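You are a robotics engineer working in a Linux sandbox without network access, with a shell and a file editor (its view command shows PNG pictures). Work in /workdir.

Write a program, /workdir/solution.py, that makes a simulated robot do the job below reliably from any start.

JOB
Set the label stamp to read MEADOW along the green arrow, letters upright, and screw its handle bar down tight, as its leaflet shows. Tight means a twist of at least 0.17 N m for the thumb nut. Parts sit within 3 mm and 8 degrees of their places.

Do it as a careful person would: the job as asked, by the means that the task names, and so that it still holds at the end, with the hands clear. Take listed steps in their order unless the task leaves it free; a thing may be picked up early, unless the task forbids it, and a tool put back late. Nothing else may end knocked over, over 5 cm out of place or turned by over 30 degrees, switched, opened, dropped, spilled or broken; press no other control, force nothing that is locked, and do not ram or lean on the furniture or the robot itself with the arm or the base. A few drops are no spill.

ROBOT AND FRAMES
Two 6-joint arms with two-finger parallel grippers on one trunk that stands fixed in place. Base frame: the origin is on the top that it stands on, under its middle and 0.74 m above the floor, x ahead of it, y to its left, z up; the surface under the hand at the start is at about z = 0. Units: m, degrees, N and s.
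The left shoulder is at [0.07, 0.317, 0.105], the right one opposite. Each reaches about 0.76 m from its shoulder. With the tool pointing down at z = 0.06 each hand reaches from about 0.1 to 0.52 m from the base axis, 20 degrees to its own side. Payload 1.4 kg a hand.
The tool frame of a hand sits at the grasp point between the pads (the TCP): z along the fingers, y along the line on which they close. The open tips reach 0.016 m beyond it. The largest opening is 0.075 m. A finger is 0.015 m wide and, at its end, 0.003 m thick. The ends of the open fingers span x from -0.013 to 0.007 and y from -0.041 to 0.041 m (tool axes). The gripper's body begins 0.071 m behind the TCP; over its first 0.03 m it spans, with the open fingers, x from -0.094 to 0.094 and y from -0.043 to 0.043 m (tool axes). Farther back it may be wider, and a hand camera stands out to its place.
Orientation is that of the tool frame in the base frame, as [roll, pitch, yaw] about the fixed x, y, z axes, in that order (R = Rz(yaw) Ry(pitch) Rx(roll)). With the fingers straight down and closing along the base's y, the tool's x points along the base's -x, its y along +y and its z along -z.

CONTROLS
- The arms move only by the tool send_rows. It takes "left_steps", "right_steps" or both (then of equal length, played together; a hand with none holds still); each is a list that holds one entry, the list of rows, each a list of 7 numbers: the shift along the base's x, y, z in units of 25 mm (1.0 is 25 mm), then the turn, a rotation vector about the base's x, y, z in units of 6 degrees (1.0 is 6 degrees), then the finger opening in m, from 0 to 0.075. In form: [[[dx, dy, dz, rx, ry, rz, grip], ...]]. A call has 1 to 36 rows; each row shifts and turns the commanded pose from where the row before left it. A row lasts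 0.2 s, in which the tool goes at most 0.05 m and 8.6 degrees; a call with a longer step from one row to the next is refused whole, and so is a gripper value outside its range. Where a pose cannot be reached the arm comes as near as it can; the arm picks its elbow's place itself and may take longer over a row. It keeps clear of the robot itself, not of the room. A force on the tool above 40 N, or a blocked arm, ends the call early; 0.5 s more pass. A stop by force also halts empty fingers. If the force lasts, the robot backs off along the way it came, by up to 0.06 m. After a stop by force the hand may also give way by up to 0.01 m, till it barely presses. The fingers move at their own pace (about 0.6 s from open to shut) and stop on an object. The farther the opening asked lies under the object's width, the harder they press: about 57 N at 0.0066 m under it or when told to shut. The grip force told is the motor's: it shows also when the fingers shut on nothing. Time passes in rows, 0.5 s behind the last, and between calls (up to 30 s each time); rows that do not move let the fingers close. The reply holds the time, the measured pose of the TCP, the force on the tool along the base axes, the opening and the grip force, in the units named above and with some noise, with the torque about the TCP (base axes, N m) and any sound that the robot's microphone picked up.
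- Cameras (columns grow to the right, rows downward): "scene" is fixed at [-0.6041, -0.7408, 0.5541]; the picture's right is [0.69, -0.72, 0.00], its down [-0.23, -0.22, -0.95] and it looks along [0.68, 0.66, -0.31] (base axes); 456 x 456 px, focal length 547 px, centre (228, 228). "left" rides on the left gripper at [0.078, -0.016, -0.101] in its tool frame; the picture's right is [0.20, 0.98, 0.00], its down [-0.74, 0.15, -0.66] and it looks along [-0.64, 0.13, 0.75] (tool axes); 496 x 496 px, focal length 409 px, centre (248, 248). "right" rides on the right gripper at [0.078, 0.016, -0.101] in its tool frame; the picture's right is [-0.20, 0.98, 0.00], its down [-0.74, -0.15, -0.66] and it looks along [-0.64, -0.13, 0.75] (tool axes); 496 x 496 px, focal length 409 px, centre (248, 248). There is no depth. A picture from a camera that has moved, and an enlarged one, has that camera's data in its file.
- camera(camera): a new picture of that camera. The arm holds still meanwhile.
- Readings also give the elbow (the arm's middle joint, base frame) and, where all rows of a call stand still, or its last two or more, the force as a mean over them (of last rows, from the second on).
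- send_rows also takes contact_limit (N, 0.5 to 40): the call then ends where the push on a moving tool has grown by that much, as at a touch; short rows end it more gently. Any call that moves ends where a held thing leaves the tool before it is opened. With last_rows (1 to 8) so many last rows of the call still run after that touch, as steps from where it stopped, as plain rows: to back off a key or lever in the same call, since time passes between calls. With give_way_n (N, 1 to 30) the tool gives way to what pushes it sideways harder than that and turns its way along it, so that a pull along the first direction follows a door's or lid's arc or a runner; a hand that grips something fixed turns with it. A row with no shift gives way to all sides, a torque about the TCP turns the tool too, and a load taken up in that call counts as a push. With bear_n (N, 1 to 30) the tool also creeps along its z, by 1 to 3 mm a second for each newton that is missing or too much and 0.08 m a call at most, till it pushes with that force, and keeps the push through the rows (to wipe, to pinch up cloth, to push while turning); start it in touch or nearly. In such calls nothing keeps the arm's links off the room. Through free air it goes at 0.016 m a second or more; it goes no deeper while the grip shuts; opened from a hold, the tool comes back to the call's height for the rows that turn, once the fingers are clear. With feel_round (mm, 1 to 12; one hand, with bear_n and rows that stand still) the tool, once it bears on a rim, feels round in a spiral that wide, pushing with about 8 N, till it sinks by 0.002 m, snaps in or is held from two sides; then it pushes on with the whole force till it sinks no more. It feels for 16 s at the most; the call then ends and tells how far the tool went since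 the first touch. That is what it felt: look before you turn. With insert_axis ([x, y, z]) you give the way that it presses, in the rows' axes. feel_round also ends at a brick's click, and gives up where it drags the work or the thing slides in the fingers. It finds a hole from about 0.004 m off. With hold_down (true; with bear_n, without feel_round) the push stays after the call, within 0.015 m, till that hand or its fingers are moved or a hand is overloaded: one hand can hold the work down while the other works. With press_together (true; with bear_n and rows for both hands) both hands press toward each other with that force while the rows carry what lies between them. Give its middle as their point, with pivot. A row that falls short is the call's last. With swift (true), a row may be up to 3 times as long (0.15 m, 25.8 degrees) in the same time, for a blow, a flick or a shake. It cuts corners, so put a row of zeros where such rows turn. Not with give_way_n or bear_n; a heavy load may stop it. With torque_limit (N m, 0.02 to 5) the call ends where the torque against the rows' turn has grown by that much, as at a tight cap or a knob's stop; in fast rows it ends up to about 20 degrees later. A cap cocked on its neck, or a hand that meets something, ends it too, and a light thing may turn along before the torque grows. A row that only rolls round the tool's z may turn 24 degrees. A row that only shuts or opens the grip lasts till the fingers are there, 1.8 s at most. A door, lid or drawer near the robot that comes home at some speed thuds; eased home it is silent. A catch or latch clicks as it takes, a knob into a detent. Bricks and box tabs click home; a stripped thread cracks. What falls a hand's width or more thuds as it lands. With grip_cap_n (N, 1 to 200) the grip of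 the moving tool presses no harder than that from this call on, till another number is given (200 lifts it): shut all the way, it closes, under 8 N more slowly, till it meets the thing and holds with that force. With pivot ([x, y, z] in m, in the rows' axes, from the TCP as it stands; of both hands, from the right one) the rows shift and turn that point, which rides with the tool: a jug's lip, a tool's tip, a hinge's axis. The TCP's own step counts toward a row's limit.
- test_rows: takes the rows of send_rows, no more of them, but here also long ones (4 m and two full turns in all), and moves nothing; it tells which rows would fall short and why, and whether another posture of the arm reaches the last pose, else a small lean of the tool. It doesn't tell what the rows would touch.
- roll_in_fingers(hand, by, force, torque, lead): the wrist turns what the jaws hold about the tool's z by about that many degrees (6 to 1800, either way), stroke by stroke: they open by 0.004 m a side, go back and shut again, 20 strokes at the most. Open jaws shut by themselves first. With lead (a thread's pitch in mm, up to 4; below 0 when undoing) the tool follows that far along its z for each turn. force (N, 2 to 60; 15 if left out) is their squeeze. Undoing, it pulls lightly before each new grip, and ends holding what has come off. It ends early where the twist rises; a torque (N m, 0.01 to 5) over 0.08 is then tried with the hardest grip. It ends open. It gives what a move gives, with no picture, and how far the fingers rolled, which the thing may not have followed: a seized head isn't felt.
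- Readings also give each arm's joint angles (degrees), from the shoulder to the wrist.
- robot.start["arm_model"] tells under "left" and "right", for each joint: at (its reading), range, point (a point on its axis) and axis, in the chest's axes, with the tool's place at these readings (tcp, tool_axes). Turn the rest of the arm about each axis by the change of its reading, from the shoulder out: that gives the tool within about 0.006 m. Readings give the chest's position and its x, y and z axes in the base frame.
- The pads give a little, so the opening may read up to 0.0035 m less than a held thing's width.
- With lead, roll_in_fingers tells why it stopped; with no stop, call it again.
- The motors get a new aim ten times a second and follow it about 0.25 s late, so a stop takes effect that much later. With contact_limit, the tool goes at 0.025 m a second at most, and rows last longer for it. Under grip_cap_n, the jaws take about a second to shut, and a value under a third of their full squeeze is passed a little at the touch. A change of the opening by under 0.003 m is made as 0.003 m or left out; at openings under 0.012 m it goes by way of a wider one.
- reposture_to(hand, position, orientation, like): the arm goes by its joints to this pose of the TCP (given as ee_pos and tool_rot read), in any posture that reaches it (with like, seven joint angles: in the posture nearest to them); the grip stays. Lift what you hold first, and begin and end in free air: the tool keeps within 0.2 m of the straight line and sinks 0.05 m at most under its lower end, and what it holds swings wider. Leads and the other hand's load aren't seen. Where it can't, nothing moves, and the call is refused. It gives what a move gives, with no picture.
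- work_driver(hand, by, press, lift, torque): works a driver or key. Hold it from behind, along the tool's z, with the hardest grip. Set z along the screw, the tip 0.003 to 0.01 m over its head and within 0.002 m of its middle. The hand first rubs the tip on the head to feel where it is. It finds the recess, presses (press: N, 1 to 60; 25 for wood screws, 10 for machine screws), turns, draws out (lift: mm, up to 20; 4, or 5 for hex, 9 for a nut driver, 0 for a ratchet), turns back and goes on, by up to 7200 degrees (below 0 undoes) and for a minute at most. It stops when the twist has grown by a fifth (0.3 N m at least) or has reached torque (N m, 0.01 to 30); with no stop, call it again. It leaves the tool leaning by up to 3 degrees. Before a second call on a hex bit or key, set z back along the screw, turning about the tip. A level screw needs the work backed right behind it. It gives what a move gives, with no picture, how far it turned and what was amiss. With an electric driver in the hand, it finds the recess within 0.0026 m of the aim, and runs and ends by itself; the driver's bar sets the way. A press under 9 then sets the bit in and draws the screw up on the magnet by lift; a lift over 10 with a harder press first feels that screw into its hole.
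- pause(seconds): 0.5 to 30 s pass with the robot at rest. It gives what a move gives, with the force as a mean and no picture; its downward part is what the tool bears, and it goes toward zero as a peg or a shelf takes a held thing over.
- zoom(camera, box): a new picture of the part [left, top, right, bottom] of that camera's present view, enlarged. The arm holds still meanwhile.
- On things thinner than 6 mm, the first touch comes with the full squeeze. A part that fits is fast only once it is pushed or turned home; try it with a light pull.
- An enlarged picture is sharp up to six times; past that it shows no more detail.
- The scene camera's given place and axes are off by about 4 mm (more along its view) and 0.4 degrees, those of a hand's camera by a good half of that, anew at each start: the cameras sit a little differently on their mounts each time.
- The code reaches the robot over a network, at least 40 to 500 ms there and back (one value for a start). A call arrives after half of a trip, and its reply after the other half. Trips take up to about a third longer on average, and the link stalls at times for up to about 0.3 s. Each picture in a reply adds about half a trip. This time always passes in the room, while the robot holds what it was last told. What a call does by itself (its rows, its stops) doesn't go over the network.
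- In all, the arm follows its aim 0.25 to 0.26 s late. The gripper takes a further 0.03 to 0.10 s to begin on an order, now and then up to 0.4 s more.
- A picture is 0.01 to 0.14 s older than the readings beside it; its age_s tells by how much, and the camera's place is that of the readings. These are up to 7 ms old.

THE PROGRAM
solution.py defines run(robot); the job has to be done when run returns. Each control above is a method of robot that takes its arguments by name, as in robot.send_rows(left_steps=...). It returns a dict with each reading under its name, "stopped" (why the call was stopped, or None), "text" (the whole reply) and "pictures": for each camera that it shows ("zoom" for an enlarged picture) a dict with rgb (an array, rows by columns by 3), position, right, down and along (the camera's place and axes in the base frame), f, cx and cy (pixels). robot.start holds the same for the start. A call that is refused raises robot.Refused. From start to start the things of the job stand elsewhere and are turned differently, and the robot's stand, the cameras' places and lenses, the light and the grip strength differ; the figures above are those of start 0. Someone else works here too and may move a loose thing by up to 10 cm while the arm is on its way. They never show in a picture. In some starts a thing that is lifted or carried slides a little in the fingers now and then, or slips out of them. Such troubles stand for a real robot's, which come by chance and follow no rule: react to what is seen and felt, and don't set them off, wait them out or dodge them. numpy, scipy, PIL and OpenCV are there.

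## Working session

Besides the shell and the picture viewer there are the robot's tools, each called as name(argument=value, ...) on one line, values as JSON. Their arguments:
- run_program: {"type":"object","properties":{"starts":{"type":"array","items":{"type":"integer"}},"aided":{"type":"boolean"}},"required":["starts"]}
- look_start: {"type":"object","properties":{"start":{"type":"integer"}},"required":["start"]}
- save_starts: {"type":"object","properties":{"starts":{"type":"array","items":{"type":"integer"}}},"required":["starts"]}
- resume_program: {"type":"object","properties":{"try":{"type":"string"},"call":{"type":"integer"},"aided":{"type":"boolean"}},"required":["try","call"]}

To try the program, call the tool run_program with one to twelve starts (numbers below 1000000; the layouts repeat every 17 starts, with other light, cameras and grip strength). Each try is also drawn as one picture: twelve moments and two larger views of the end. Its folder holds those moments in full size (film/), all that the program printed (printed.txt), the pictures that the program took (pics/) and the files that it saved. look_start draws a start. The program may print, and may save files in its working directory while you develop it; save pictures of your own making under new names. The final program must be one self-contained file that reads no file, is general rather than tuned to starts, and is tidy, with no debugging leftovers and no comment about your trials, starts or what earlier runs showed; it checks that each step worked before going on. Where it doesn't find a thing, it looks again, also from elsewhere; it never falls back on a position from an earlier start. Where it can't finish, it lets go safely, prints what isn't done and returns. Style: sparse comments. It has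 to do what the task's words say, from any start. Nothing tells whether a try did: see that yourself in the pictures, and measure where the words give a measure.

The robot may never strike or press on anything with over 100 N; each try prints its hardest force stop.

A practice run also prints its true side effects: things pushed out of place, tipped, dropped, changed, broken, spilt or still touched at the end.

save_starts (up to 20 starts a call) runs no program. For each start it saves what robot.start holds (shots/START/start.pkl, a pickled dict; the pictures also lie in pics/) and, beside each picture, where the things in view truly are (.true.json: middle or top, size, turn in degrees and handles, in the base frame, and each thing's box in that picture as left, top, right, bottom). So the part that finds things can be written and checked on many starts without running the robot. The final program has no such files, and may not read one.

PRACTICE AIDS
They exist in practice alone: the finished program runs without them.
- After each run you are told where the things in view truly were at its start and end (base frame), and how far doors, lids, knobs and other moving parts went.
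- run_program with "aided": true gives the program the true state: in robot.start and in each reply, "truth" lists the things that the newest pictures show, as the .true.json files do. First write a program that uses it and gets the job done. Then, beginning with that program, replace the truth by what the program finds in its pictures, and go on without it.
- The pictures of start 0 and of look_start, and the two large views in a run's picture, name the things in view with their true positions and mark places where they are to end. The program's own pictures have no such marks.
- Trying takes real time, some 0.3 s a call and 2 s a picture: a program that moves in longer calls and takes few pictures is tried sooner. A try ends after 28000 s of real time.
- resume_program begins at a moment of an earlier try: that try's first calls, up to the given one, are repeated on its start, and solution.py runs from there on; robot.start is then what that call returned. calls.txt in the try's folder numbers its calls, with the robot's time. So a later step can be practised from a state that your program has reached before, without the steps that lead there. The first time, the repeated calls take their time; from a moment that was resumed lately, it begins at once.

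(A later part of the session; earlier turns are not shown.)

View /workdir/m1.png

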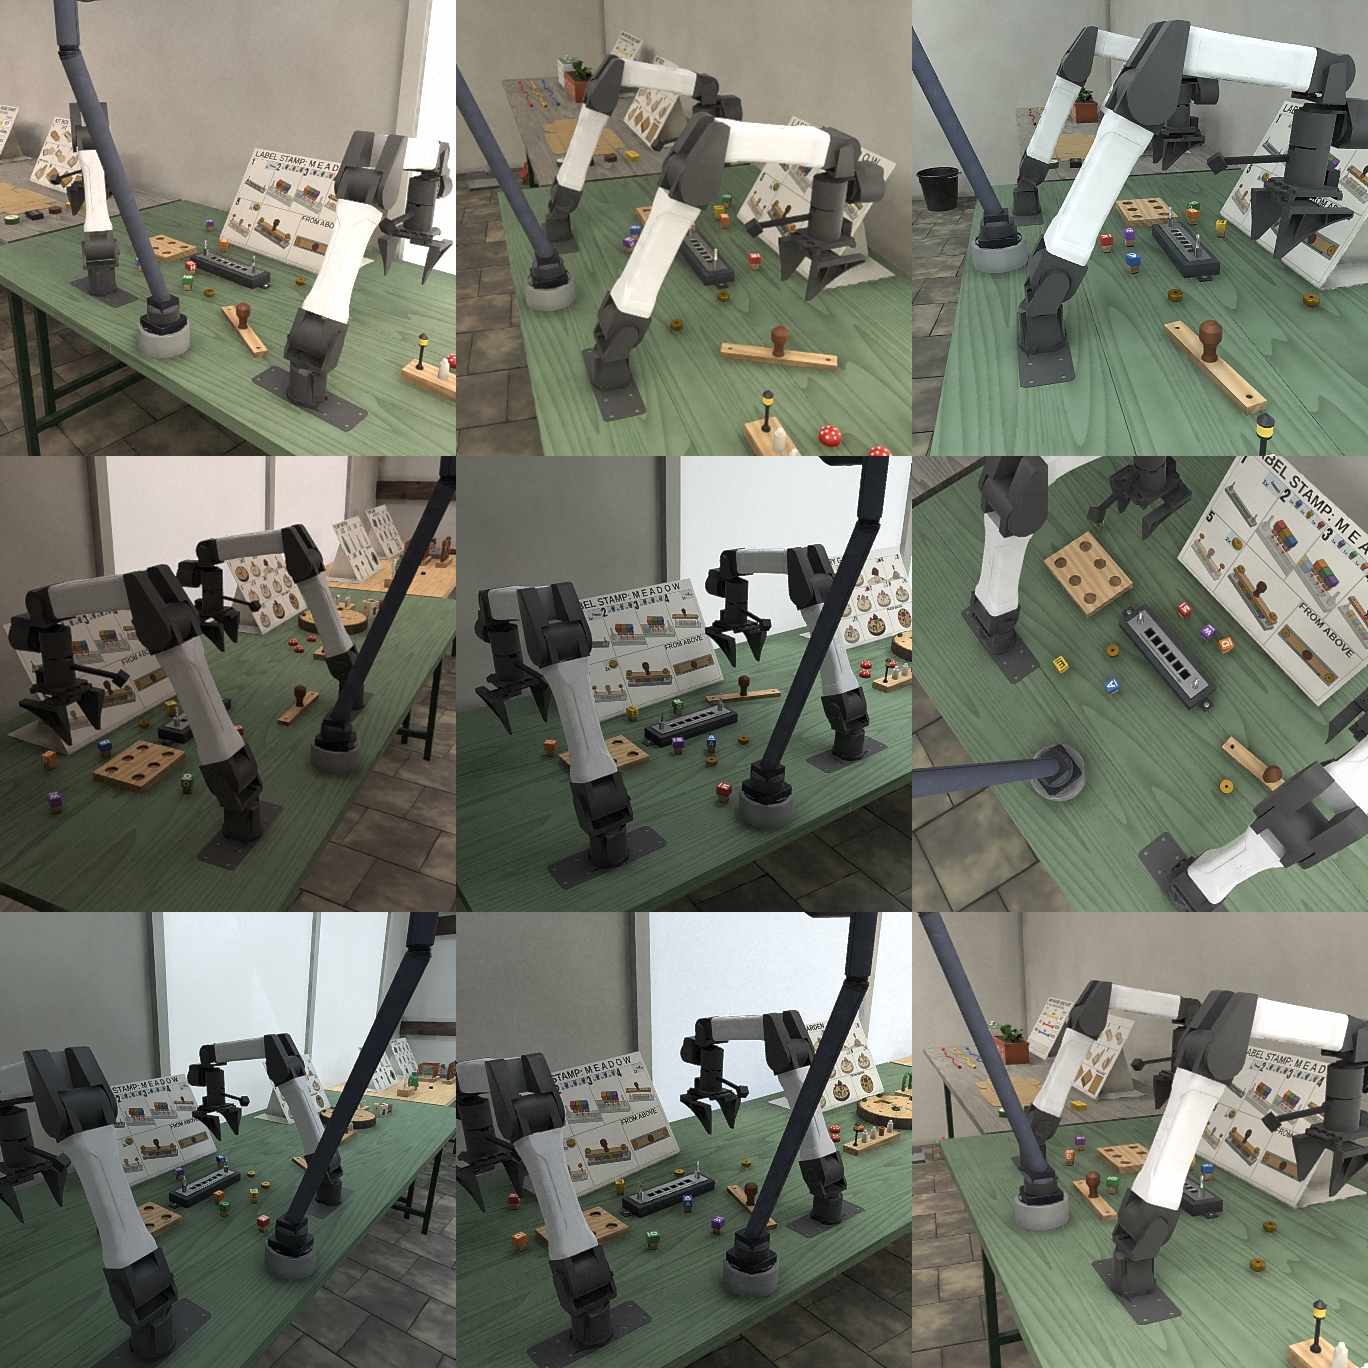

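View /workdir/m2.png

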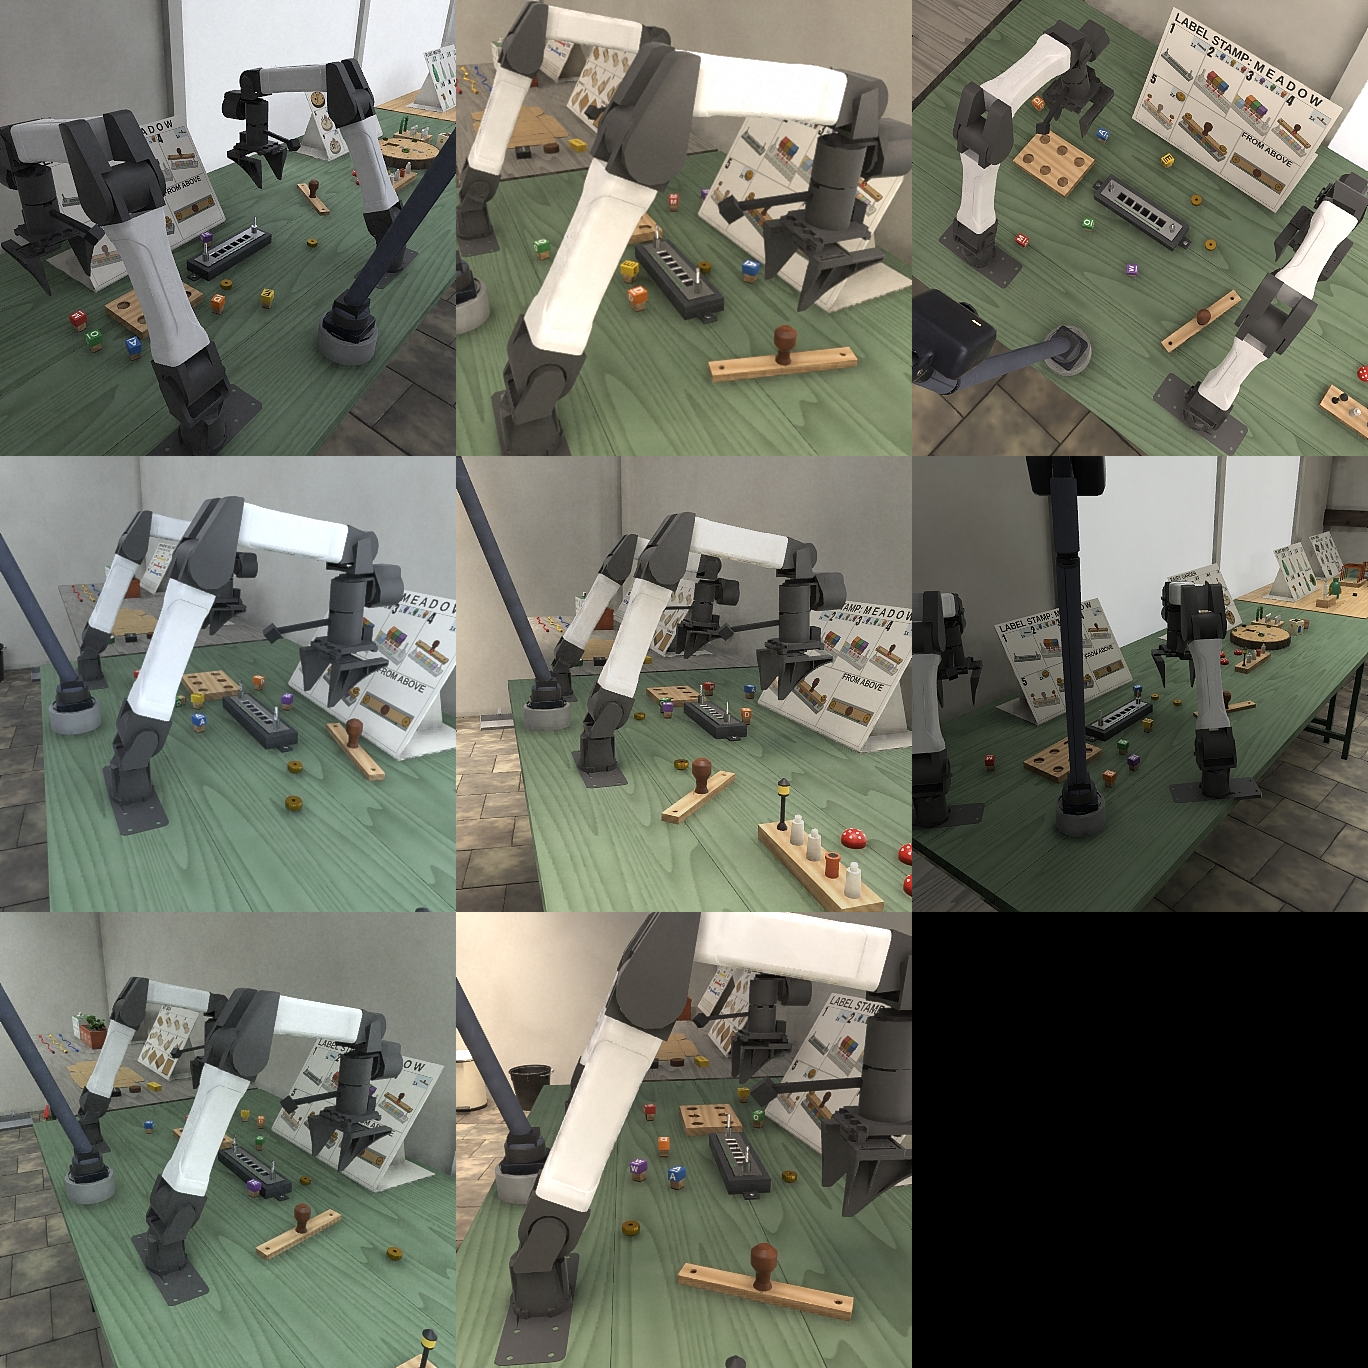

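```bash
cd /workdir; cat > solution.py <<'E'
import numpy as np, pickle
def run(robot):
    print(robot.start.get('truth'))
    for box in ([235,0,455,220],[235,0,345,110],[320,20,430,130],[230,70,340,180],[310,110,420,220],[170,160,290,280],[205,185,265,245],[225,220,315,310],[270,160,345,235], [150,90,230,170]):
        r=robot.zoom(camera='scene',box=box)
        p=r['pictures']['zoom']
        print(box,{k:(v.shape if k=='rgb' else v) for k,v in p.items()})
    print(r['text'])
E
```

```text
(no output)
```

run_program(starts=[11], aided=true)

```text
start 11: the program ran to its end; ended at 3 s after 10 calls; force stops 0; side effects: none; picture: runs/003_start11/film.png
truly, at the start (base frame, m): letter block middle [0.136, 0.234, 0.017], turned 4.0 degrees; letter block middle [0.492, 0.084, 0.017], turned -109.0 degrees; letter block middle [0.458, 0.25, 0.017], turned 3.0 degrees; letter block middle [0.435, 0.43, 0.017], turned -5.0 degrees; letter block middle [0.254, 0.138, 0.017], turned 23.0 degrees; letter block middle [0.224, -0.008, 0.017], turned 31.0 degrees; handle bar middle [0.223, -0.195, 0.032], turned -19.0 degrees; thumb nut middle [0.452, -0.027, 0.007], turned 178.0 degrees; thumb nut middle [0.379, -0.114, 0.007], turned -32.0 degrees; letter holder middle [0.337, 0.305, 0.009], turned -90.0 degrees; stamp frame middle [0.352, 0.06, 0.044], turned -90.0 degrees; toy lantern middle [0.242, -0.511, 0.049], turned -90.0 degrees; toadstool cap middle [0.332, -0.54, 0.01], turned -90.0 degrees; toadstool stem middle [0.242, -0.553, 0.033], turned -90.0 degrees; peg holder middle [0.242, -0.595, 0.01], turned -90.0 degrees; stamp leaflet middle [0.637, 0.014, 0.133], turned -91.0 degrees
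truly, at the end (base frame, m): letter block middle [0.136, 0.234, 0.017], turned 4.0 degrees; letter block middle [0.492, 0.084, 0.017], turned -109.0 degrees; letter block middle [0.458, 0.25, 0.017], turned 3.0 degrees; letter block middle [0.435, 0.43, 0.017], turned -5.0 degrees; letter block middle [0.254, 0.138, 0.017], turned 23.0 degrees; letter block middle [0.224, -0.008, 0.017], turned 31.0 degrees; handle bar middle [0.223, -0.195, 0.032], turned -19.0 degrees; thumb nut middle [0.452, -0.027, 0.007], turned 178.0 degrees; thumb nut middle [0.379, -0.114, 0.007], turned -32.0 degrees; letter holder middle [0.337, 0.305, 0.009], turned -90.0 degrees; stamp frame middle [0.352, 0.06, 0.044], turned -90.0 degrees; toy lantern middle [0.242, -0.511, 0.049], turned -90.0 degrees; toadstool cap middle [0.332, -0.54, 0.01], turned -90.0 degrees; toadstool stem middle [0.242, -0.553, 0.033], turned -90.0 degrees; peg holder middle [0.242, -0.595, 0.01], turned -90.0 degrees; stamp leaflet middle [0.637, 0.014, 0.133], turned -91.0 degrees
'right': array([ 0.5868, -0.8097,  0.    ]), 'down': array([-0.7593, -0.5503, -0.3474]), 'along': array([ 0.2813,  0.2038, -0.9377]), 'f': 2596.8, 'cx': -29.0, 'cy': 945.2, 'age_s': 0.042, 'rgb': (456, 456, 3)}
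[320, 20, 430, 130] {'position': array([-0.1057, -0.2478,  1.3568]), 'right': array([ 0.5868, -0.8097,  0.    ]), 'down': array([-0.7593, -0.5503, -0.3474]), 'along': array([ 0.2813,  0.2038, -0.9377]), 'f': 2596.8, 'cx': -381.4, 'cy': 862.3, 'age_s': 0.076, 'rgb': (456, 456, 3)}
[230, 70, 340, 180] {'position': array([-0.1057, -0.2478,  1.3568]), 'right': array([ 0.5868, -0.8097,  0.    ]), 'down': array([-0.7593, -0.5503, -0.3474]), 'along': array([ 0.2813,  0.2038, -0.9377]), 'f': 2596.8, 'cx': -8.3, 'cy': 655.0, 'age_s': 0.1, 'rgb': (456, 456, 3)}
[310, 110, 420, 220] {'position': array([-0.1057, -0.2478,  1.3568]), 'right': array([ 0.5868, -0.8097,  0.    ]), 'down': array([-0.7593, -0.5503, -0.3474]), 'along': array([ 0.2813,  0.2038, -0.9377]), 'f': 2596.8, 'cx': -339.9, 'cy': 489.2, 'age_s': 0.068, 'rgb': (456, 456, 3)}
[170, 160, 290, 280] {'position': array([-0.1057, -0.2478,  1.3568]), 'right': array([ 0.5868, -0.8097,  0.    ]), 'down': array([-0.7593, -0.5503, -0.3474]), 'along': array([ 0.2813,  0.2038, -0.9377]), 'f': 2380.4, 'cx': 220.4, 'cy': 258.4, 'age_s': 0.092, 'rgb': (456, 456, 3)}
[205, 185, 265, 245] {'position': array([-0.1057, -0.2478,  1.3568]), 'right': array([ 0.5868, -0.8097,  0.    ]), 'down': array([-0.7593, -0.5503, -0.3474]), 'along': array([ 0.2813,  0.2038, -0.9377]), 'f': 4760.8, 'cx': 174.8, 'cy': 326.8, 'age_s': 0.059, 'rgb': (456, 456, 3)}
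[225, 220, 315, 310] {'position': array([-0.1057, -0.2478,  1.3568]), 'right': array([ 0.5868, -0.8097,  0.    ]), 'down': array([-0.7593, -0.5503, -0.3474]), 'along': array([ 0.2813,  0.2038, -0.9377]), 'f': 3173.9, 'cx': 15.2, 'cy': 40.5, 'age_s': 0.083, 'rgb': (456, 456, 3)}
[270, 160, 345, 235] {'position': array([-0.1057, -0.2478,  1.3568]), 'right': array([ 0.5868, -0.8097,  0.    ]), 'down': array([-0.7593, -0.5503, -0.3474]), 'along': array([ 0.2813,  0.2038, -0.9377]), 'f': 3808.7, 'cx': -255.4, 'cy': 413.4, 'age_s': 0.051, 'rgb': (456, 456, 3)}
[150, 90, 230, 170] {'position': array([-0.1057, -0.2478,  1.3568]), 'right': array([ 0.5868, -0.8097,  0.    ]), 'down': array([-0.7593, -0.5503, -0.3474]), 'along': array([ 0.2813,  0.2038, -0.9377]), 'f': 3570.6, 'cx': 444.6, 'cy': 786.6, 'age_s': 0.075, 'rgb': (456, 456, 3)}
5.70 times; it has an f, cx and cy of its own
```

```bash
cd /workdir; ls -R runs/003_start11 | head -60; cat runs/003_start11/calls.txt; head -c 3000 runs/003_start11/printed.txt
cat > mont.py <<'E'
import sys,cv2,numpy as np
def mont(files,out,cols=3,size=None):
    ims=[cv2.imread(f) if isinstance(f,str) else f for f in files]
    size=size or max(i.shape[0] for i in ims)
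    o=[]
    for f,i in zip(files,ims):
        s=size/max(i.shape[:2]); i=cv2.resize(i,None,fx=s,fy=s,interpolation=cv2.INTER_AREA if s<1 else cv2.INTER_CUBIC)
        c=np.zeros((size,size,3),np.uint8); c[:i.shape[0],:i.shape[1]]=i[:size,:size]
        if isinstance(f,str): cv2.putText(c,f.split('/')[-1][:-4],(3,14),0,0.5,(0,255,255),1)
        o.append(c)
    while len(o)%cols: o.append(o[0]*0)
    cv2.imwrite(out,np.vstack([np.hstack(o[i:i+cols]) for i in range(0,len(o),cols)]))
if __name__=='__main__':
    mont(sys.argv[4:],sys.argv[1],int(sys.argv[2]),int(sys.argv[3]))
E
python3 mont.py m1.png 3 456 $(ls runs/003_start11/pics/*zoom*.png | tail -9)
```

```text
runs/003_start11:
calls.txt
film
film.png
pics
printed.txt
solution.py

runs/003_start11/film:
00_0s.png
01_0s.png
02_0s.png
03_0s.png
04_0s.png
05_0s.png
06_3s.png
07_3s.png
08_3s.png
09_3s.png
10_3s.png
11_3s.png

runs/003_start11/pics:
000_left.json
000_left.png
000_right.json
000_right.png
000_scene.json
000_scene.png
001_zoom.json
001_zoom.png
002_zoom.json
002_zoom.png
003_zoom.json
003_zoom.png
004_zoom.json
004_zoom.png
005_zoom.json
005_zoom.png
006_zoom.json
006_zoom.png
007_zoom.json
007_zoom.png
008_zoom.json
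008_zoom.png
009_zoom.json
009_zoom.png
010_zoom.json
010_zoom.png
1 0.1 s zoom
2 0.4 s zoom
3 0.7 s zoom
4 1.0 s zoom
5 1.3 s zoom
6 1.6 s zoom
7 1.9 s zoom
8 2.2 s zoom
9 2.5 s zoom
10 2.8 s zoom
[{'name': 'letter block', 'centre': [0.136, 0.234, 0.017], 'size': [0.02, 0.024, 0.034], 'yaw': 4.0, 'tilt': 0, 'foot_top_z': [0.0, 0.034]}, {'name': 'letter block', 'centre': [0.492, 0.084, 0.017], 'size': [0.02, 0.024, 0.034], 'yaw': -109.0, 'tilt': 0, 'foot_top_z': [0.0, 0.034]}, {'name': 'letter block', 'centre': [0.458, 0.25, 0.017], 'size': [0.02, 0.024, 0.034], 'yaw': 3.0, 'tilt': 0, 'foot_top_z': [0.0, 0.034]}, {'name': 'letter block', 'centre': [0.435, 0.43, 0.017], 'size': [0.02, 0.024, 0.034], 'yaw': -5.0, 'tilt': 0, 'foot_top_z': [0.0, 0.034]}, {'name': 'letter block', 'centre': [0.254, 0.138, 0.017], 'size': [0.02, 0.024, 0.034], 'yaw': 23.0, 'tilt': 0, 'foot_top_z': [0.0, 0.034]}, {'name': 'letter block', 'centre': [0.224, -0.008, 0.017], 'size': [0.02, 0.024, 0.034], 'yaw': 31.0, 'tilt': 0, 'foot_top_z': [0.0, 0.034]}, {'name': 'handle bar', 'centre': [0.223, -0.195, 0.032], 'size': [0.2, 0.03, 0.064], 'yaw': -19.0, 'tilt': 0, 'foot_top_z': [0.0, 0.064]}, {'name': 'thumb nut', 'centre': [0.452, -0.027, 0.007], 'size': [0.024, 0.024, 0.014], 'yaw': 178.0, 'tilt': 0, 'foot_top_z': [0.0, 0.014]}, {'name': 'thumb nut', 'centre': [0.379, -0.114, 0.007], 'size': [0.024, 0.024, 0.014], 'yaw': -32.0, 'tilt': 0, 'foot_top_z': [0.0, 0.014]}, {'name': 'letter holder', 'centre': [0.337, 0.305, 0.009], 'size': [0.156, 0.116, 0.018], 'yaw': -90.0, 'tilt': 0, 'foot_top_z': [0.0, 0.018]}, {'name': 'stamp frame', 'centre': [0.352, 0.06, 0.044], 'size': [0.2, 0.044, 0.055], 'yaw': -90.0, 'tilt': 0, 'foot_top_z': [0.016, 0.071]}, {'name': 'toy lantern', 'centre': [0.242, -0.511, 0.049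], 'size': [0.016, 0.016, 0.08], 'yaw': -90.0, 'tilt': 0, 'foot_top_z': [0.009, 0.089]}, {'name': 'toadstool cap', 'centre': [0.332, -0.54, 0.01], 'size': [0.032, 0.032, 0.019], 'yaw': -90.0, 'tilt': 0, 'foot_top_z': [0.0, 0.019]}, {'name': 'toadstool stem', 'centre': [0.242, -0.553, 0.033], 'size': [0.017, 0.017, 0.047], 'yaw': -90.0, 'tilt': 0, 'foot_top_z': [0.009, 0.056]}, {'name': 'peg holder', 'centre': [0.242, -0.595, 0.01], 'size': [0.21, 0.05, 0.02], 'yaw': -90.0, 'tilt': 0, 'foot_top_z': [0.0, 0.02]}, {'name': 'stamp leaflet', 'centre': [0.637, 0.014, 0.133], 'size': [0.42, 0.193, 0.265], 'yaw': -91.0, 'tilt': 0, 'foot_top_z': [0.0, 0.265]}]
[235, 0, 455, 220] {'position': array([-0.1057, -0.2478,  1.3568]), 'right': array([ 0.5868, -0.8097,  0.    ]), 'down': array([-0.7593, -0.5503, -0.3474]), 'along': array([ 0.2813,  0.2038, -0.9377]), 'f': 1298.4, 'cx': -14.5, 'cy': 472.6, 'age_s': 0.074, 'rgb': (456, 456, 3)}
[235, 0, 345, 110] {'position': array([-0.1057, -0.2478,  1.3568]), 'right': array([ 0.5868, -0.8097,  0.    ]), 'down': array([-0.7593, -0.5503, -0.3474]), 'along': array([ 0.2813,  0.2038, -0.9377]), 'f': 2596.8, 'cx': -29.0, 'cy': 945.2, 'age_s': 0.042, 'rgb': (456, 456, 3)}
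[320, 20, 430, 130] {'position': array([-0.1057, -0.2478,  1.3568]), 'right': array([ 0.5868, -0.8097,  0.    ]), 'down': array([-0.7593, -0.5503, -0.3474]), 'along': array([ 
```

View /workdir/m1.png

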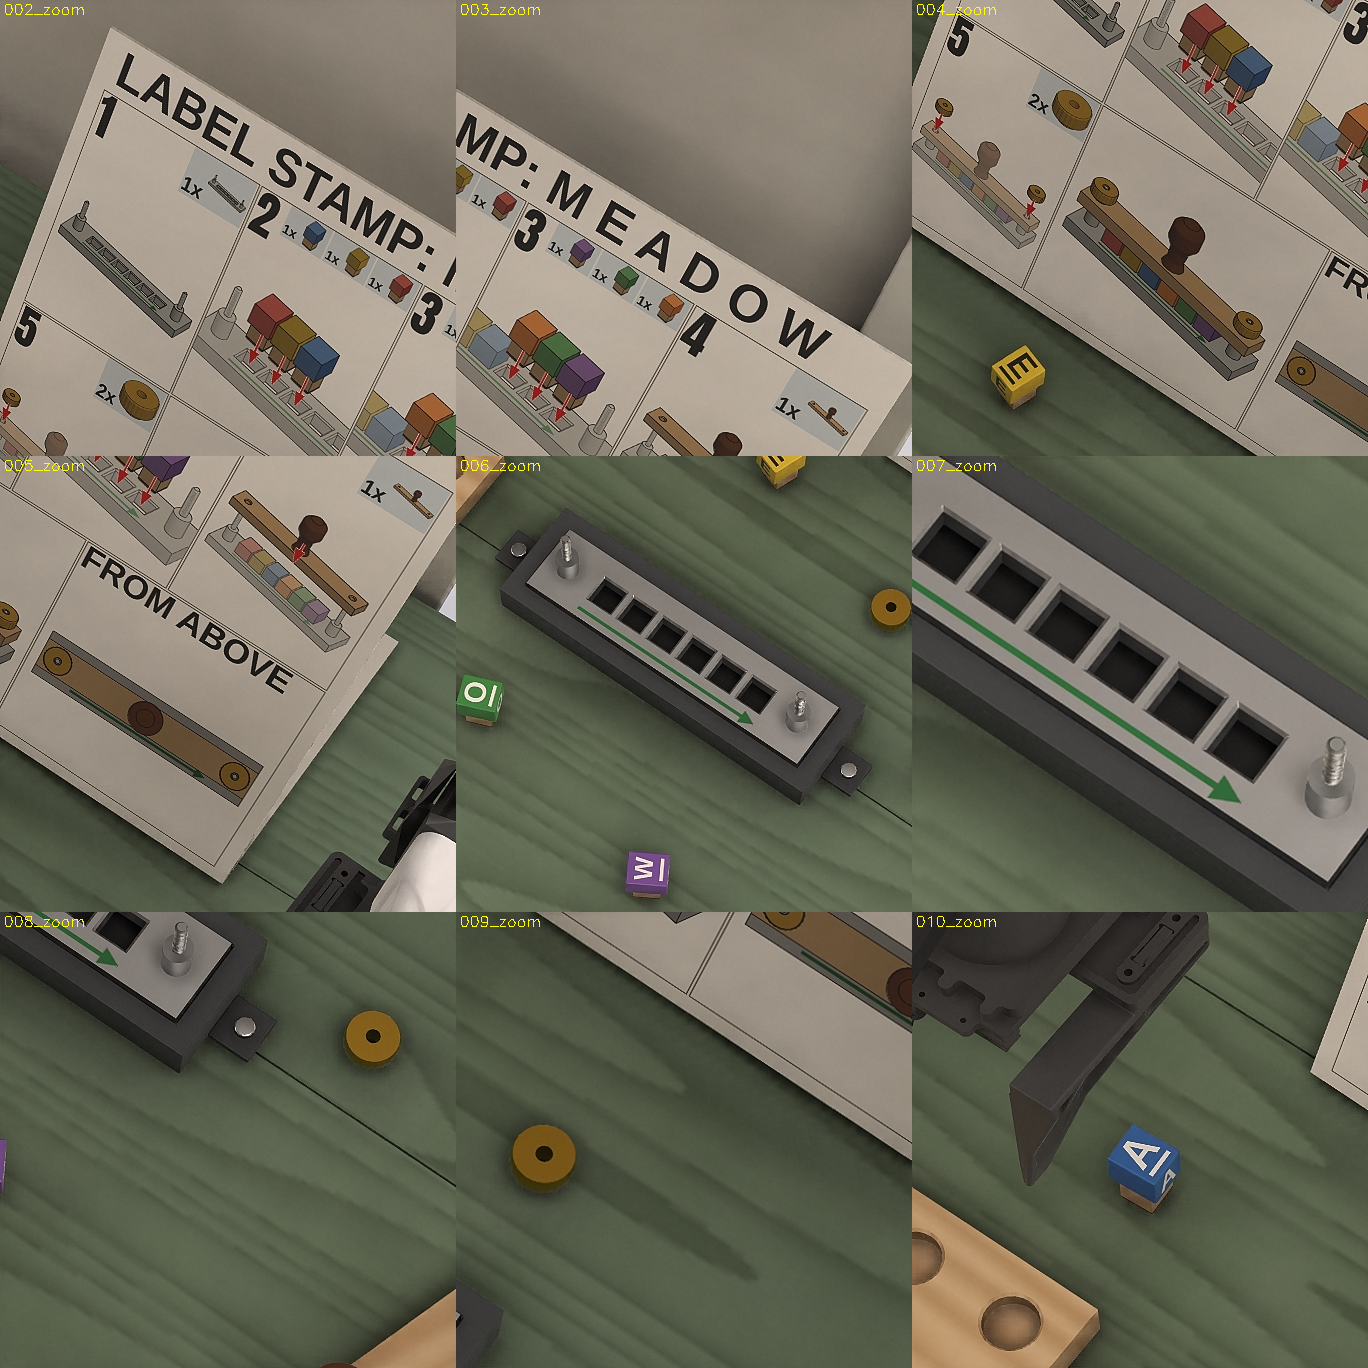

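View /workdir/runs/003_start11/film.png

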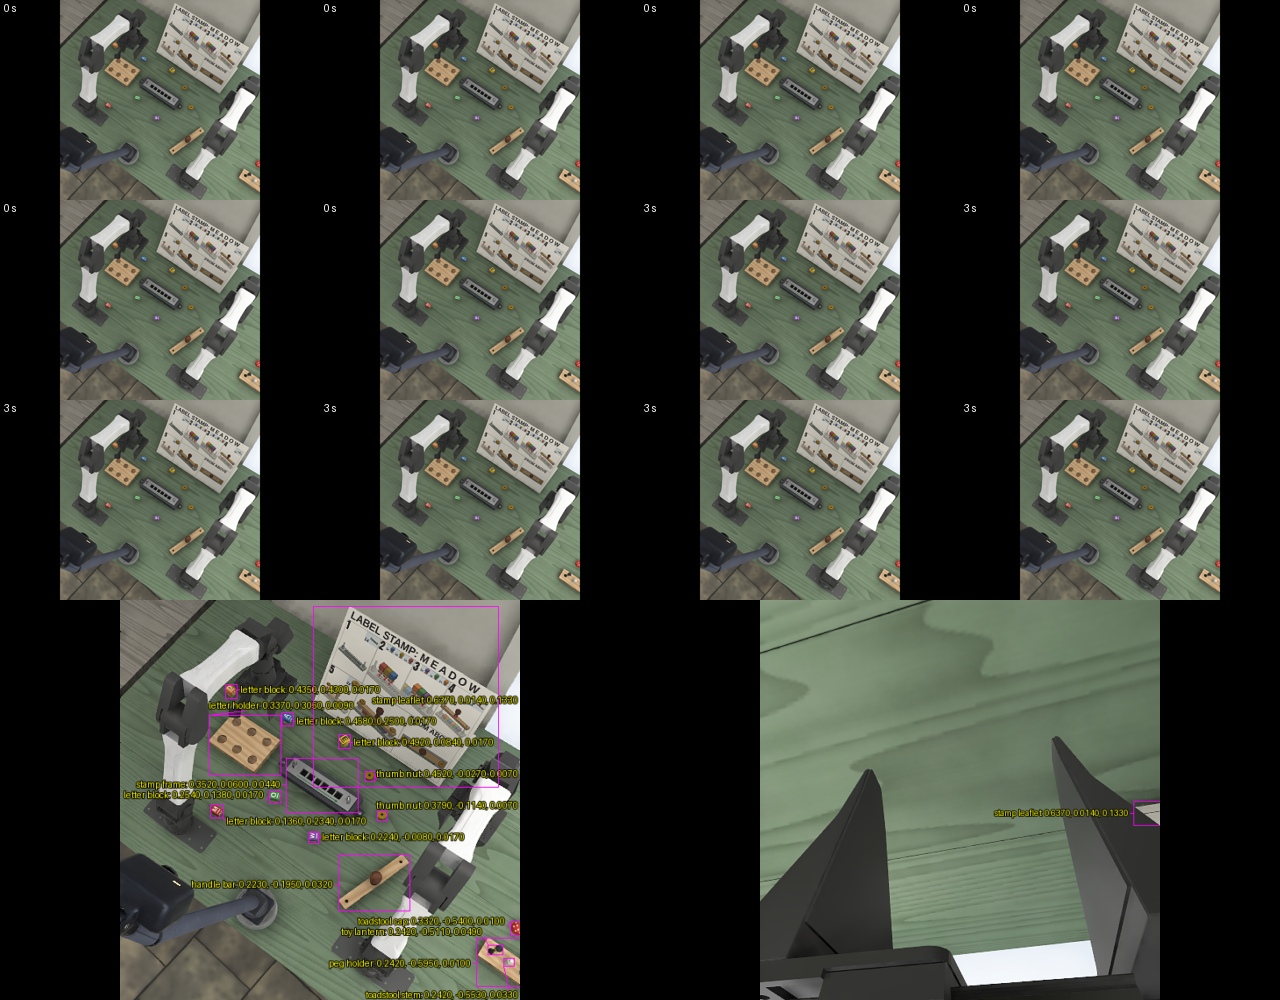

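```bash
cd /workdir; mkdir -p dev; cat > dev/base.py <<'E'
import numpy as np, pickle, time, os
from scipy.spatial.transform import Rotation as Rot
DOWN=np.diag([-1.,1,-1])
def rz(d): return Rot.from_euler('z',d,degrees=True).as_matrix()
def rx(d): return Rot.from_euler('x',d,degrees=True).as_matrix()
def ry(d): return Rot.from_euler('y',d,degrees=True).as_matrix()
LOG=[]
class A:
    def __init__(s,robot,h):
        s.r=robot;s.h=h;s.upd(robot.start);s.cp=s.p.copy();s.cR=s.R.copy();s.g=s.last[h+'_grip_width']
    def upd(s,r):
        s.last=r;s.p=np.array(r[s.h+'_ee_pos']);s.R=Rot.from_euler('xyz',r[s.h+'_tool_rot'],degrees=True).as_matrix()
    def go(s,p,R=None,g=None,step=0.02,hold=1,**k):
        R=s.cR if R is None else R
        if g is not None:s.g=g
        d=np.array(p)-s.cp; w=Rot.from_matrix(R@s.cR.T).as_rotvec(degrees=True)
        n=int(max(1,np.ceil(np.linalg.norm(d)/step),np.ceil(np.linalg.norm(w)/7)))
        rows=[[*map(float,d/n/.025),*map(float,w/n/6),s.g]]*n+[[0]*6+[s.g]]*hold
        for i in range(0,len(rows),36):
            t=time.time()
            r=s.r.send_rows(**{s.h+'_steps':[rows[i:i+36]]},**k)
        s.cp=np.array(p,float);s.cR=R;s.upd(r)
        e=Rot.from_matrix(s.R@R.T).as_rotvec(degrees=True)
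        print(s.h,'t',r['t'],'cmd',np.round(s.cp*1000,1),'err',np.round((s.p-s.cp)*1000,1),e.round(1),'F',r[s.h+'_contact_force'],'q',r[s.h+'_joint angles'],r['stopped'],list(r.get('pictures',{})),round(time.time()-t,1))
        LOG.append(('go',s.h,s.cp.copy(),s.cR.copy(),r))
        return r
    def pic(s,box=None,cam=None):
        r=s.r.camera(camera=cam or s.h) if box is None else s.r.zoom(camera=cam or s.h,box=box)
        LOG.append(('pic',s.h,s.cp.copy(),s.cR.copy(),r))
        return r
def dump(): pickle.dump(LOG,open('log.pkl','wb'))
E
cat > dev/e1.py <<'E'
def run(robot):
    print(os.getcwd(),os.listdir('.'),os.path.exists('/workdir/dev'),os.cpu_count())
    a=A(robot,'right')
    r=a.go(a.p); print(r['text']); print(r.keys())
    a.go(a.cp); a.go(a.cp)
    a.go([0.352,-0.08,0.13],rz(90)@DOWN)
    r=a.pic(); print(r['text'], r.keys())
    a.go([0.352,-0.02,0.11]); a.pic(); a.pic([124,0,372,248])
    a.go([0.352,0.06,0.10]); a.pic(); a.pic([124,0,372,248])
    for i in range(6): a.go(a.cp+[0.001,0,0])
    for i in range(8): a.go(a.cp-[0.001,0,0])
    for i in range(5): a.go(a.cp+[0,0.001,0])
    for i in range(5): a.go(a.cp+[0,0,0.001])
    a.go([0.352,0.14,0.10]); a.pic(); a.pic([124,0,372,248])
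    a.go([0.33,0.06,0.10],rz(0)@DOWN); a.pic(); a.pic([124,0,372,248])
    a.go([0.224,-0.008,0.07],rz(31)@DOWN); a.pic(); a.pic([174,80,324,230])
    a.go([0.379,-0.114,0.07]); a.go([0.379,-0.114,0.04]); a.pic(); a.pic([174,80,324,230])
    dump()
E
cat dev/base.py dev/e1.py > solution.py
```

```text
(no output)
```

run_program(starts=[11], aided=true)

```text
start 11: the program ran to its end; ended at 50 s after 48 calls; force stops 0; side effects: none; picture: runs/004_start11/film.png
truly, at the start (base frame, m): letter block middle [0.136, 0.234, 0.017], turned 4.0 degrees; letter block middle [0.492, 0.084, 0.017], turned -109.0 degrees; letter block middle [0.458, 0.25, 0.017], turned 3.0 degrees; letter block middle [0.435, 0.43, 0.017], turned -5.0 degrees; letter block middle [0.254, 0.138, 0.017], turned 23.0 degrees; letter block middle [0.224, -0.008, 0.017], turned 31.0 degrees; handle bar middle [0.223, -0.195, 0.032], turned -19.0 degrees; thumb nut middle [0.452, -0.027, 0.007], turned 178.0 degrees; thumb nut middle [0.379, -0.114, 0.007], turned -32.0 degrees; letter holder middle [0.337, 0.305, 0.009], turned -90.0 degrees; stamp frame middle [0.352, 0.06, 0.044], turned -90.0 degrees; toy lantern middle [0.242, -0.511, 0.049], turned -90.0 degrees; toadstool cap middle [0.332, -0.54, 0.01], turned -90.0 degrees; toadstool stem middle [0.242, -0.553, 0.033], turned -90.0 degrees; peg holder middle [0.242, -0.595, 0.01], turned -90.0 degrees; stamp leaflet middle [0.637, 0.014, 0.133], turned -91.0 degrees
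truly, at the end (base frame, m): letter block middle [0.136, 0.234, 0.017], turned 4.0 degrees; letter block middle [0.492, 0.084, 0.017], turned -109.0 degrees; letter block middle [0.458, 0.25, 0.017], turned 3.0 degrees; letter block middle [0.435, 0.43, 0.017], turned -5.0 degrees; letter block middle [0.254, 0.138, 0.017], turned 23.0 degrees; letter block middle [0.224, -0.008, 0.017], turned 31.0 degrees; handle bar middle [0.223, -0.195, 0.032], turned -19.0 degrees; thumb nut middle [0.452, -0.027, 0.007], turned 178.0 degrees; thumb nut middle [0.379, -0.114, 0.007], turned -32.0 degrees; letter holder middle [0.337, 0.305, 0.009], turned -90.0 degrees; stamp frame middle [0.352, 0.06, 0.044], turned -90.0 degrees; toy lantern middle [0.242, -0.511, 0.049], turned -90.0 degrees; toadstool cap middle [0.332, -0.54, 0.01], turned -90.0 degrees; toadstool stem middle [0.242, -0.553, 0.033], turned -90.0 degrees; stamp leaflet middle [0.637, 0.014, 0.133], turned -91.0 degrees; peg holder middle [0.242, -0.595, 0.01], turned -90.0 degrees
0.1  0.7] F [2.1, 1.6, 0.5] q [49.8, 44.0, 0.0, 47.6, 87.6, 89.4, -40.9] None [] 0.4
right t 26.3 cmd [350.  60. 100.] err [  1.3 -57.8   6.2] [0.8 0.1 0.7] F [2.3, 1.4, 1.5] q [49.8, 44.0, 0.0, 47.9, 87.6, 89.4, -40.9] None [] 0.4
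right t 27.4 cmd [350.  61. 100.] err [  1.2 -58.9   6.1] [0.7 0.1 0.7] F [0.8, 0.5, 0.8] q [49.8, 44.0, 0.0, 47.9, 87.6, 89.4, -40.9] None [] 0.4
right t 28.5 cmd [350.  62. 100.] err [  0.9 -59.9   6. ] [0.7 0.1 0.6] F [-0.8, -1.6, -1.0] q [49.8, 44.0, 0.0, 47.9, 87.7, 89.4, -40.8] None [] 0.4
right t 29.6 cmd [350.  63. 100.] err [  0.9 -60.8   6. ] [0.7 0.1 0.6] F [-1.5, -1.2, -0.7] q [49.8, 44.0, 0.0, 47.9, 87.7, 89.4, -40.8] None [] 0.5
right t 30.7 cmd [350.  64. 100.] err [  0.7 -61.6   5.9] [0.7 0.2 0.5] F [-3.0, -3.9, -1.2] q [49.8, 44.0, 0.0, 47.9, 87.7, 89.4, -40.7] None [] 0.4
right t 31.8 cmd [350.  65. 100.] err [ -0.2 -61.7   6.1] [0.7 0.2 0.5] F [-2.0, -2.9, -2.6] q [50.0, 44.0, 0.0, 47.9, 87.7, 89.4, -40.5] None [] 0.4
right t 32.9 cmd [350.  65. 101.] err [ -0.2 -61.6   5.2] [0.7 0.1 0.5] F [-2.9, -3.3, -1.9] q [50.0, 44.0, 0.0, 47.8, 87.7, 89.4, -40.5] None [] 0.4
right t 34.0 cmd [350.  65. 102.] err [ -0.9 -60.8   4.3] [0.8 0.  0.5] F [0.1, -1.0, -0.1] q [50.1, 44.0, 0.0, 47.8, 87.6, 89.5, -40.3] None [] 0.3
right t 35.1 cmd [350.  65. 103.] err [ -0.9 -60.7   3.3] [0.8 0.  0.5] F [0.4, -1.5, -0.1] q [50.1, 44.0, 0.0, 47.8, 87.6, 89.5, -40.3] None [] 0.4
right t 36.2 cmd [350.  65. 104.] err [ -1.1 -60.7   2.4] [0.8 0.  0.4] F [-0.4, -0.7, -0.8] q [50.2, 44.0, 0.0, 47.8, 87.7, 89.5, -40.3] None [] 0.3
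right t 37.1 cmd [350.  65. 105.] err [ -1.1 -60.7   1.4] [0.8 0.  0.4] F [0.4, 0.2, 0.0] q [50.2, 44.0, 0.0, 47.8, 87.7, 89.5, -40.3] None [] 0.3
right t 38.0 cmd [352. 140. 100.] err [  -4.  -127.3   11.6] [ 1.9 -0.9  0.6] F [-2.2, -3.4, -1.3] q [50.9, 44.4, 0.0, 45.8, 87.8, 89.5, -39.6] None [] 0.3
right t 42.1 cmd [330.  60. 100.] err [  -5.1 -123.8    0.3] [-1.   0.6  1.7] F [2.5, 1.9, 0.3] q [37.8, 27.5, 0.0, 76.0, 77.5, 90.5, 36.0] None [] 0.8
right t 45.0 cmd [224.  -8.  70.] err [  -4.5 -124.3    4.7] [-0.4 -0.3 -1.4] F [1.6, -0.2, 0.7] q [44.1, 1.7, 0.0, 114.4, 64.0, 90.5, 14.4] None [] 0.6
right t 48.5 cmd [ 379. -114.   70.] err [  -7.1 -125.8    4.5] [-0.2 -1.8 -0.7] F [-3.1, -0.3, -1.1] q [13.6, 18.4, 0.0, 94.5, 65.5, 90.7, -16.7] None [] 1.0
right t 49.8 cmd [ 379. -114.   40.] err [  -2.6 -124.7   12.5] [-0.2 -2.2 -0.5] F [0.0, 0.6, 0.6] q [13.6, 20.0, 0.0, 97.4, 60.6, 90.7, -16.9] None [] 0.5
```

```bash
cd /workdir; head -c 6000 runs/004_start11/printed.txt; ls runs/004_start11
```

```text
/workdir/runs/004_start11 ['.link', 'solution.py', 'printed.txt', 'pics'] True 2
right t 1.0 cmd [ 397.6 -295.1  121. ] err [0.1 0.3 0. ] [-0.  -0.   0.1] F [-0.6, 1.0, 0.1] q [0.6, 25.9, 0.0, 73.8, 81.5, 89.2, -0.7] None [] 0.2
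t: 1.0
left_ee_pos: [0.3984, 0.294, 0.1126]
left_tool_rot: [-179.3, -0.4, -179.6]
left_contact_force: [-0.2, 0.8, 0.3]
left_mean force: [-0.08, -0.21, 0.03]
left_wrist_torque: [0.0, -0.04, 0.0]
left_grip_width: 0.075
left_grasp_force: 0.1
left_joint angles: [0.6, 25.1, 0.0, 76.8, 78.5, 89.3, 0.9]
left_elbow: [0.1919, 0.2988, 0.3441]
right_ee_pos: [0.3977, -0.2948, 0.121]
right_tool_rot: [179.2, -1.2, -178.7]
right_contact_force: [-0.6, 1.0, 0.1]
right_mean force: [-0.31, -0.07, 0.22]
right_wrist_torque: [-0.02, 0.01, 0.0]
right_grip_width: 0.075
right_grasp_force: 0.1
right_joint angles: [0.6, 25.9, 0.0, 73.8, 81.5, 89.2, -0.7]
right_elbow: [0.1952, -0.299, 0.343]
right joints allow a turn about the tool's z of: [120.0, -120.0]
chest position: [-0.0, 0.0002, 0.1051]
chest axes: [[1.0, 0.0, 0.0], [0.0, 1.0, 0.0], [0.0, 0.0, 1.0]]
dict_keys(['stopped', 'text', 't', 'left_ee_pos', 'left_tool_rot', 'left_contact_force', 'left_mean force', 'left_wrist_torque', 'left_grip_width', 'left_grasp_force', 'left_joint angles', 'left_elbow', 'right_ee_pos', 'right_tool_rot', 'right_contact_force', 'right_mean force', 'right_wrist_torque', 'right_grip_width', 'right_grasp_force', 'right_joint angles', 'right_elbow', "right joints allow a turn about the tool's z of", 'chest position', 'chest axes', 'truth', 'pictures'])
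right t 2.1 cmd [ 397.6 -295.1  121. ] err [0.1 0.3 0. ] [-0.  -0.   0.1] F [-0.8, 0.2, 0.1] q [0.6, 25.9, 0.0, 73.8, 81.5, 89.2, -0.7] None [] 0.2
right t 3.2 cmd [ 397.6 -295.1  121. ] err [0.1 0.3 0. ] [-0.  -0.   0.1] F [0.1, 0.0, 0.2] q [0.6, 25.9, 0.0, 73.8, 81.5, 89.2, -0.7] None [] 0.2
right t 6.7 cmd [352. -80. 130.] err [-3.8 -0.8  1.7] [ 0.9 -0.  -1.2] F [-2.6, -2.8, -0.6] q [42.0, 26.6, 0.0, 70.0, 82.8, 89.3, -46.7] None [] 0.7
taken dict_keys(['stopped', 'text', 'taken', 'truth', 'pictures'])
right t 8.7 cmd [352. -20. 110.] err [-1.  -1.6  3.4] [ 1.1 -0.2  0.7] F [-2.5, -3.3, -1.7] q [47.8, 37.7, 0.0, 56.8, 84.6, 89.4, -42.9] None [] 0.5
right t 10.4 cmd [352.  60. 100.] err [ -0.8 -58.4   9.5] [ 1.1 -0.3  0.8] F [-3.0, -4.0, -1.1] q [49.7, 43.1, 0.0, 48.6, 87.3, 89.4, -41.1] None [] 0.4
right t 12.1 cmd [353.  60. 100.] err [ -2.4 -59.   10.5] [ 1.  -0.2  0.7] F [-4.0, -4.3, -2.0] q [49.7, 43.2, 0.0, 48.3, 87.7, 89.4, -40.9] None [] 0.3
right t 13.2 cmd [354.  60. 100.] err [ -2.3 -58.7   9.9] [ 1.1 -0.2  0.6] F [-2.8, -3.4, -0.7] q [49.7, 43.4, 0.0, 48.0, 87.7, 89.5, -40.9] None [] 0.4
right t 14.3 cmd [355.  60. 100.] err [ -2.4 -58.5   9.2] [ 1.1 -0.2  0.5] F [-2.0, -2.5, -1.2] q [49.6, 43.6, 0.0, 47.8, 87.6, 89.4, -40.9] None [] 0.4
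right t 15.4 cmd [356.  60. 100.] err [ -3.4 -58.6   9.2] [ 1.1 -0.2  0.5] F [-1.8, -2.3, -1.5] q [49.6, 43.6, 0.0, 47.8, 87.6, 89.4, -41.0] None [] 1.2
right t 16.5 cmd [357.  60. 100.] err [ -3.8 -58.8   9.1] [ 1.1 -0.2  0.5] F [-3.1, -2.7, -2.2] q [49.5, 43.6, 0.0, 47.8, 87.6, 89.4, -41.0] None [] 0.4
right t 17.6 cmd [358.  60. 100.] err [ -3.9 -58.1   8.6] [ 1.2 -0.3  0.4] F [-2.8, -3.4, -2.7] q [49.4, 43.9, 0.0, 47.3, 87.7, 89.4, -41.0] None [] 0.4
right t 18.7 cmd [357.  60. 100.] err [ -3.1 -57.7   8.7] [ 1.2 -0.3  0.5] F [-3.4, -3.6, -1.0] q [49.5, 43.9, 0.0, 47.3, 87.7, 89.4, -41.0] None [] 0.5
right t 19.8 cmd [356.  60. 100.] err [ -2.1 -57.2   8.6] [ 1.2 -0.3  0.5] F [-1.5, -2.4, -0.9] q [49.5, 44.0, 0.0, 47.2, 87.7, 89.4, -41.0] None [] 0.4
right t 20.9 cmd [355.  60. 100.] err [ -1.2 -56.9   8.7] [ 1.3 -0.4  0.5] F [-1.5, 0.0, -0.1] q [49.6, 44.0, 0.0, 47.2, 87.6, 89.4, -40.9] None [] 0.4
right t 21.9 cmd [354.  60. 100.] err [ -0.8 -56.3   8.8] [ 1.3 -0.4  0.6] F [0.6, 0.0, -0.1] q [49.7, 44.0, 0.0, 47.2, 87.6, 89.4, -40.9] None [] 0.4
right t 23.1 cmd [353.  60. 100.] err [  0.2 -56.3   8.7] [ 1.3 -0.4  0.6] F [0.4, 0.5, 1.0] q [49.7, 44.0, 0.0, 47.2, 87.6, 89.4, -40.9] None [] 0.4
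right t 24.1 cmd [352.  60. 100.] err [  0.7 -56.4   8.2] [ 1.2 -0.3  0.6] F [1.2, 1.9, 1.3] q [49.7, 44.0, 0.0, 47.4, 87.6, 89.4, -40.9] None [] 0.5
right t 25.2 cmd [351.  60. 100.] err [  1.3 -56.9   7.2] [ 1.  -0.1  0.7] F [2.1, 1.6, 0.5] q [49.8, 44.0, 0.0, 47.6, 87.6, 89.4, -40.9] None [] 0.4
right t 26.3 cmd [350.  60. 100.] err [  1.3 -57.8   6.2] [0.8 0.1 0.7] F [2.3, 1.4, 1.5] q [49.8, 44.0, 0.0, 47.9, 87.6, 89.4, -40.9] None [] 0.4
right t 27.4 cmd [350.  61. 100.] err [  1.2 -58.9   6.1] [0.7 0.1 0.7] F [0.8, 0.5, 0.8] q [49.8, 44.0, 0.0, 47.9, 87.6, 89.4, -40.9] None [] 0.4
right t 28.5 cmd [350.  62. 100.] err [  0.9 -59.9   6. ] [0.7 0.1 0.6] F [-0.8, -1.6, -1.0] q [49.8, 44.0, 0.0, 47.9, 87.7, 89.4, -40.8] None [] 0.4
right t 29.6 cmd [350.  63. 100.] err [  0.9 -60.8   6. ] [0.7 0.1 0.6] F [-1.5, -1.2, -0.7] q [49.8, 44.0, 0.0, 47.9, 87.7, 89.4, -40.8] None [] 0.5
right t 30.7 cmd [350.  64. 100.] err [  0.7 -61.6   5.9] [0.7 0.2 0.5] F [-3.0, -3.9, -1.2] q [49.8, 44.0, 0.0, 47.9, 87.7, 89.4, -40.7] None [] 0.4
right t 31.8 cmd [350.  65. 100.] err [ -0.2 -61.7   6.1] [0.7 0.2 0.5] F [-2.0, -2.9, -2.6] q [50.0, 44.0, 0.0, 47.9, 87.7, 89.4, -40.5] None [] 0.4
right t 32.9 cmd [350.  65. 101.] err [ -0.2 -61.6   5.2] [0.7 0.1 0.5] F [-2.9, -3.3, -1.9] q [50.0, 44.0, 0.0, 47.8, 87.7, 89.4, -40.5] None [] 0.4
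right t 34.0 cmd [350.  65. 102.] err [ -0.9 -60.8   4.3] [0.8 0.  0.5] F [0.1, -1.0, -0.1] q [50.1, 44.0, 0.0, 47.8, 87.6, 89.5, -40.3] None [] 0.3
right t 35.1 cmd [350.  65. 103.] err [ -0.9 -60.7   3.3] [0.8 0.  0.5] F [0.4, -1.5, -0.1] q [50.1, 44.0, 0.0, 47.8, 87.6, 89.5, -40.3] None [] 0.4
right t 36.2 cmd [350.  65. 104.] err [ -1.1 -60.7   2.4] [0.8 0.  0.4] F [-0.4, -0.7, -0.8] q [50.2, 44.0, 0.0, 47.8, 87.7, 89.5, -40.3] None [] 0.3
right t 37.1 cmd [350.  65. 105.] err [ -1.1 -60.7   1.4] [0.8 0.  0.4] F [0.4, 0.2, 0.0] q [50.2, 44.0, 0.0, 47.8, 87.7, 89.5, -40.3] None [] 0.3
right t 38.0 cmdcalls.txt
film
film.png
log.pkl
pics
printed.txt
solution.py
```

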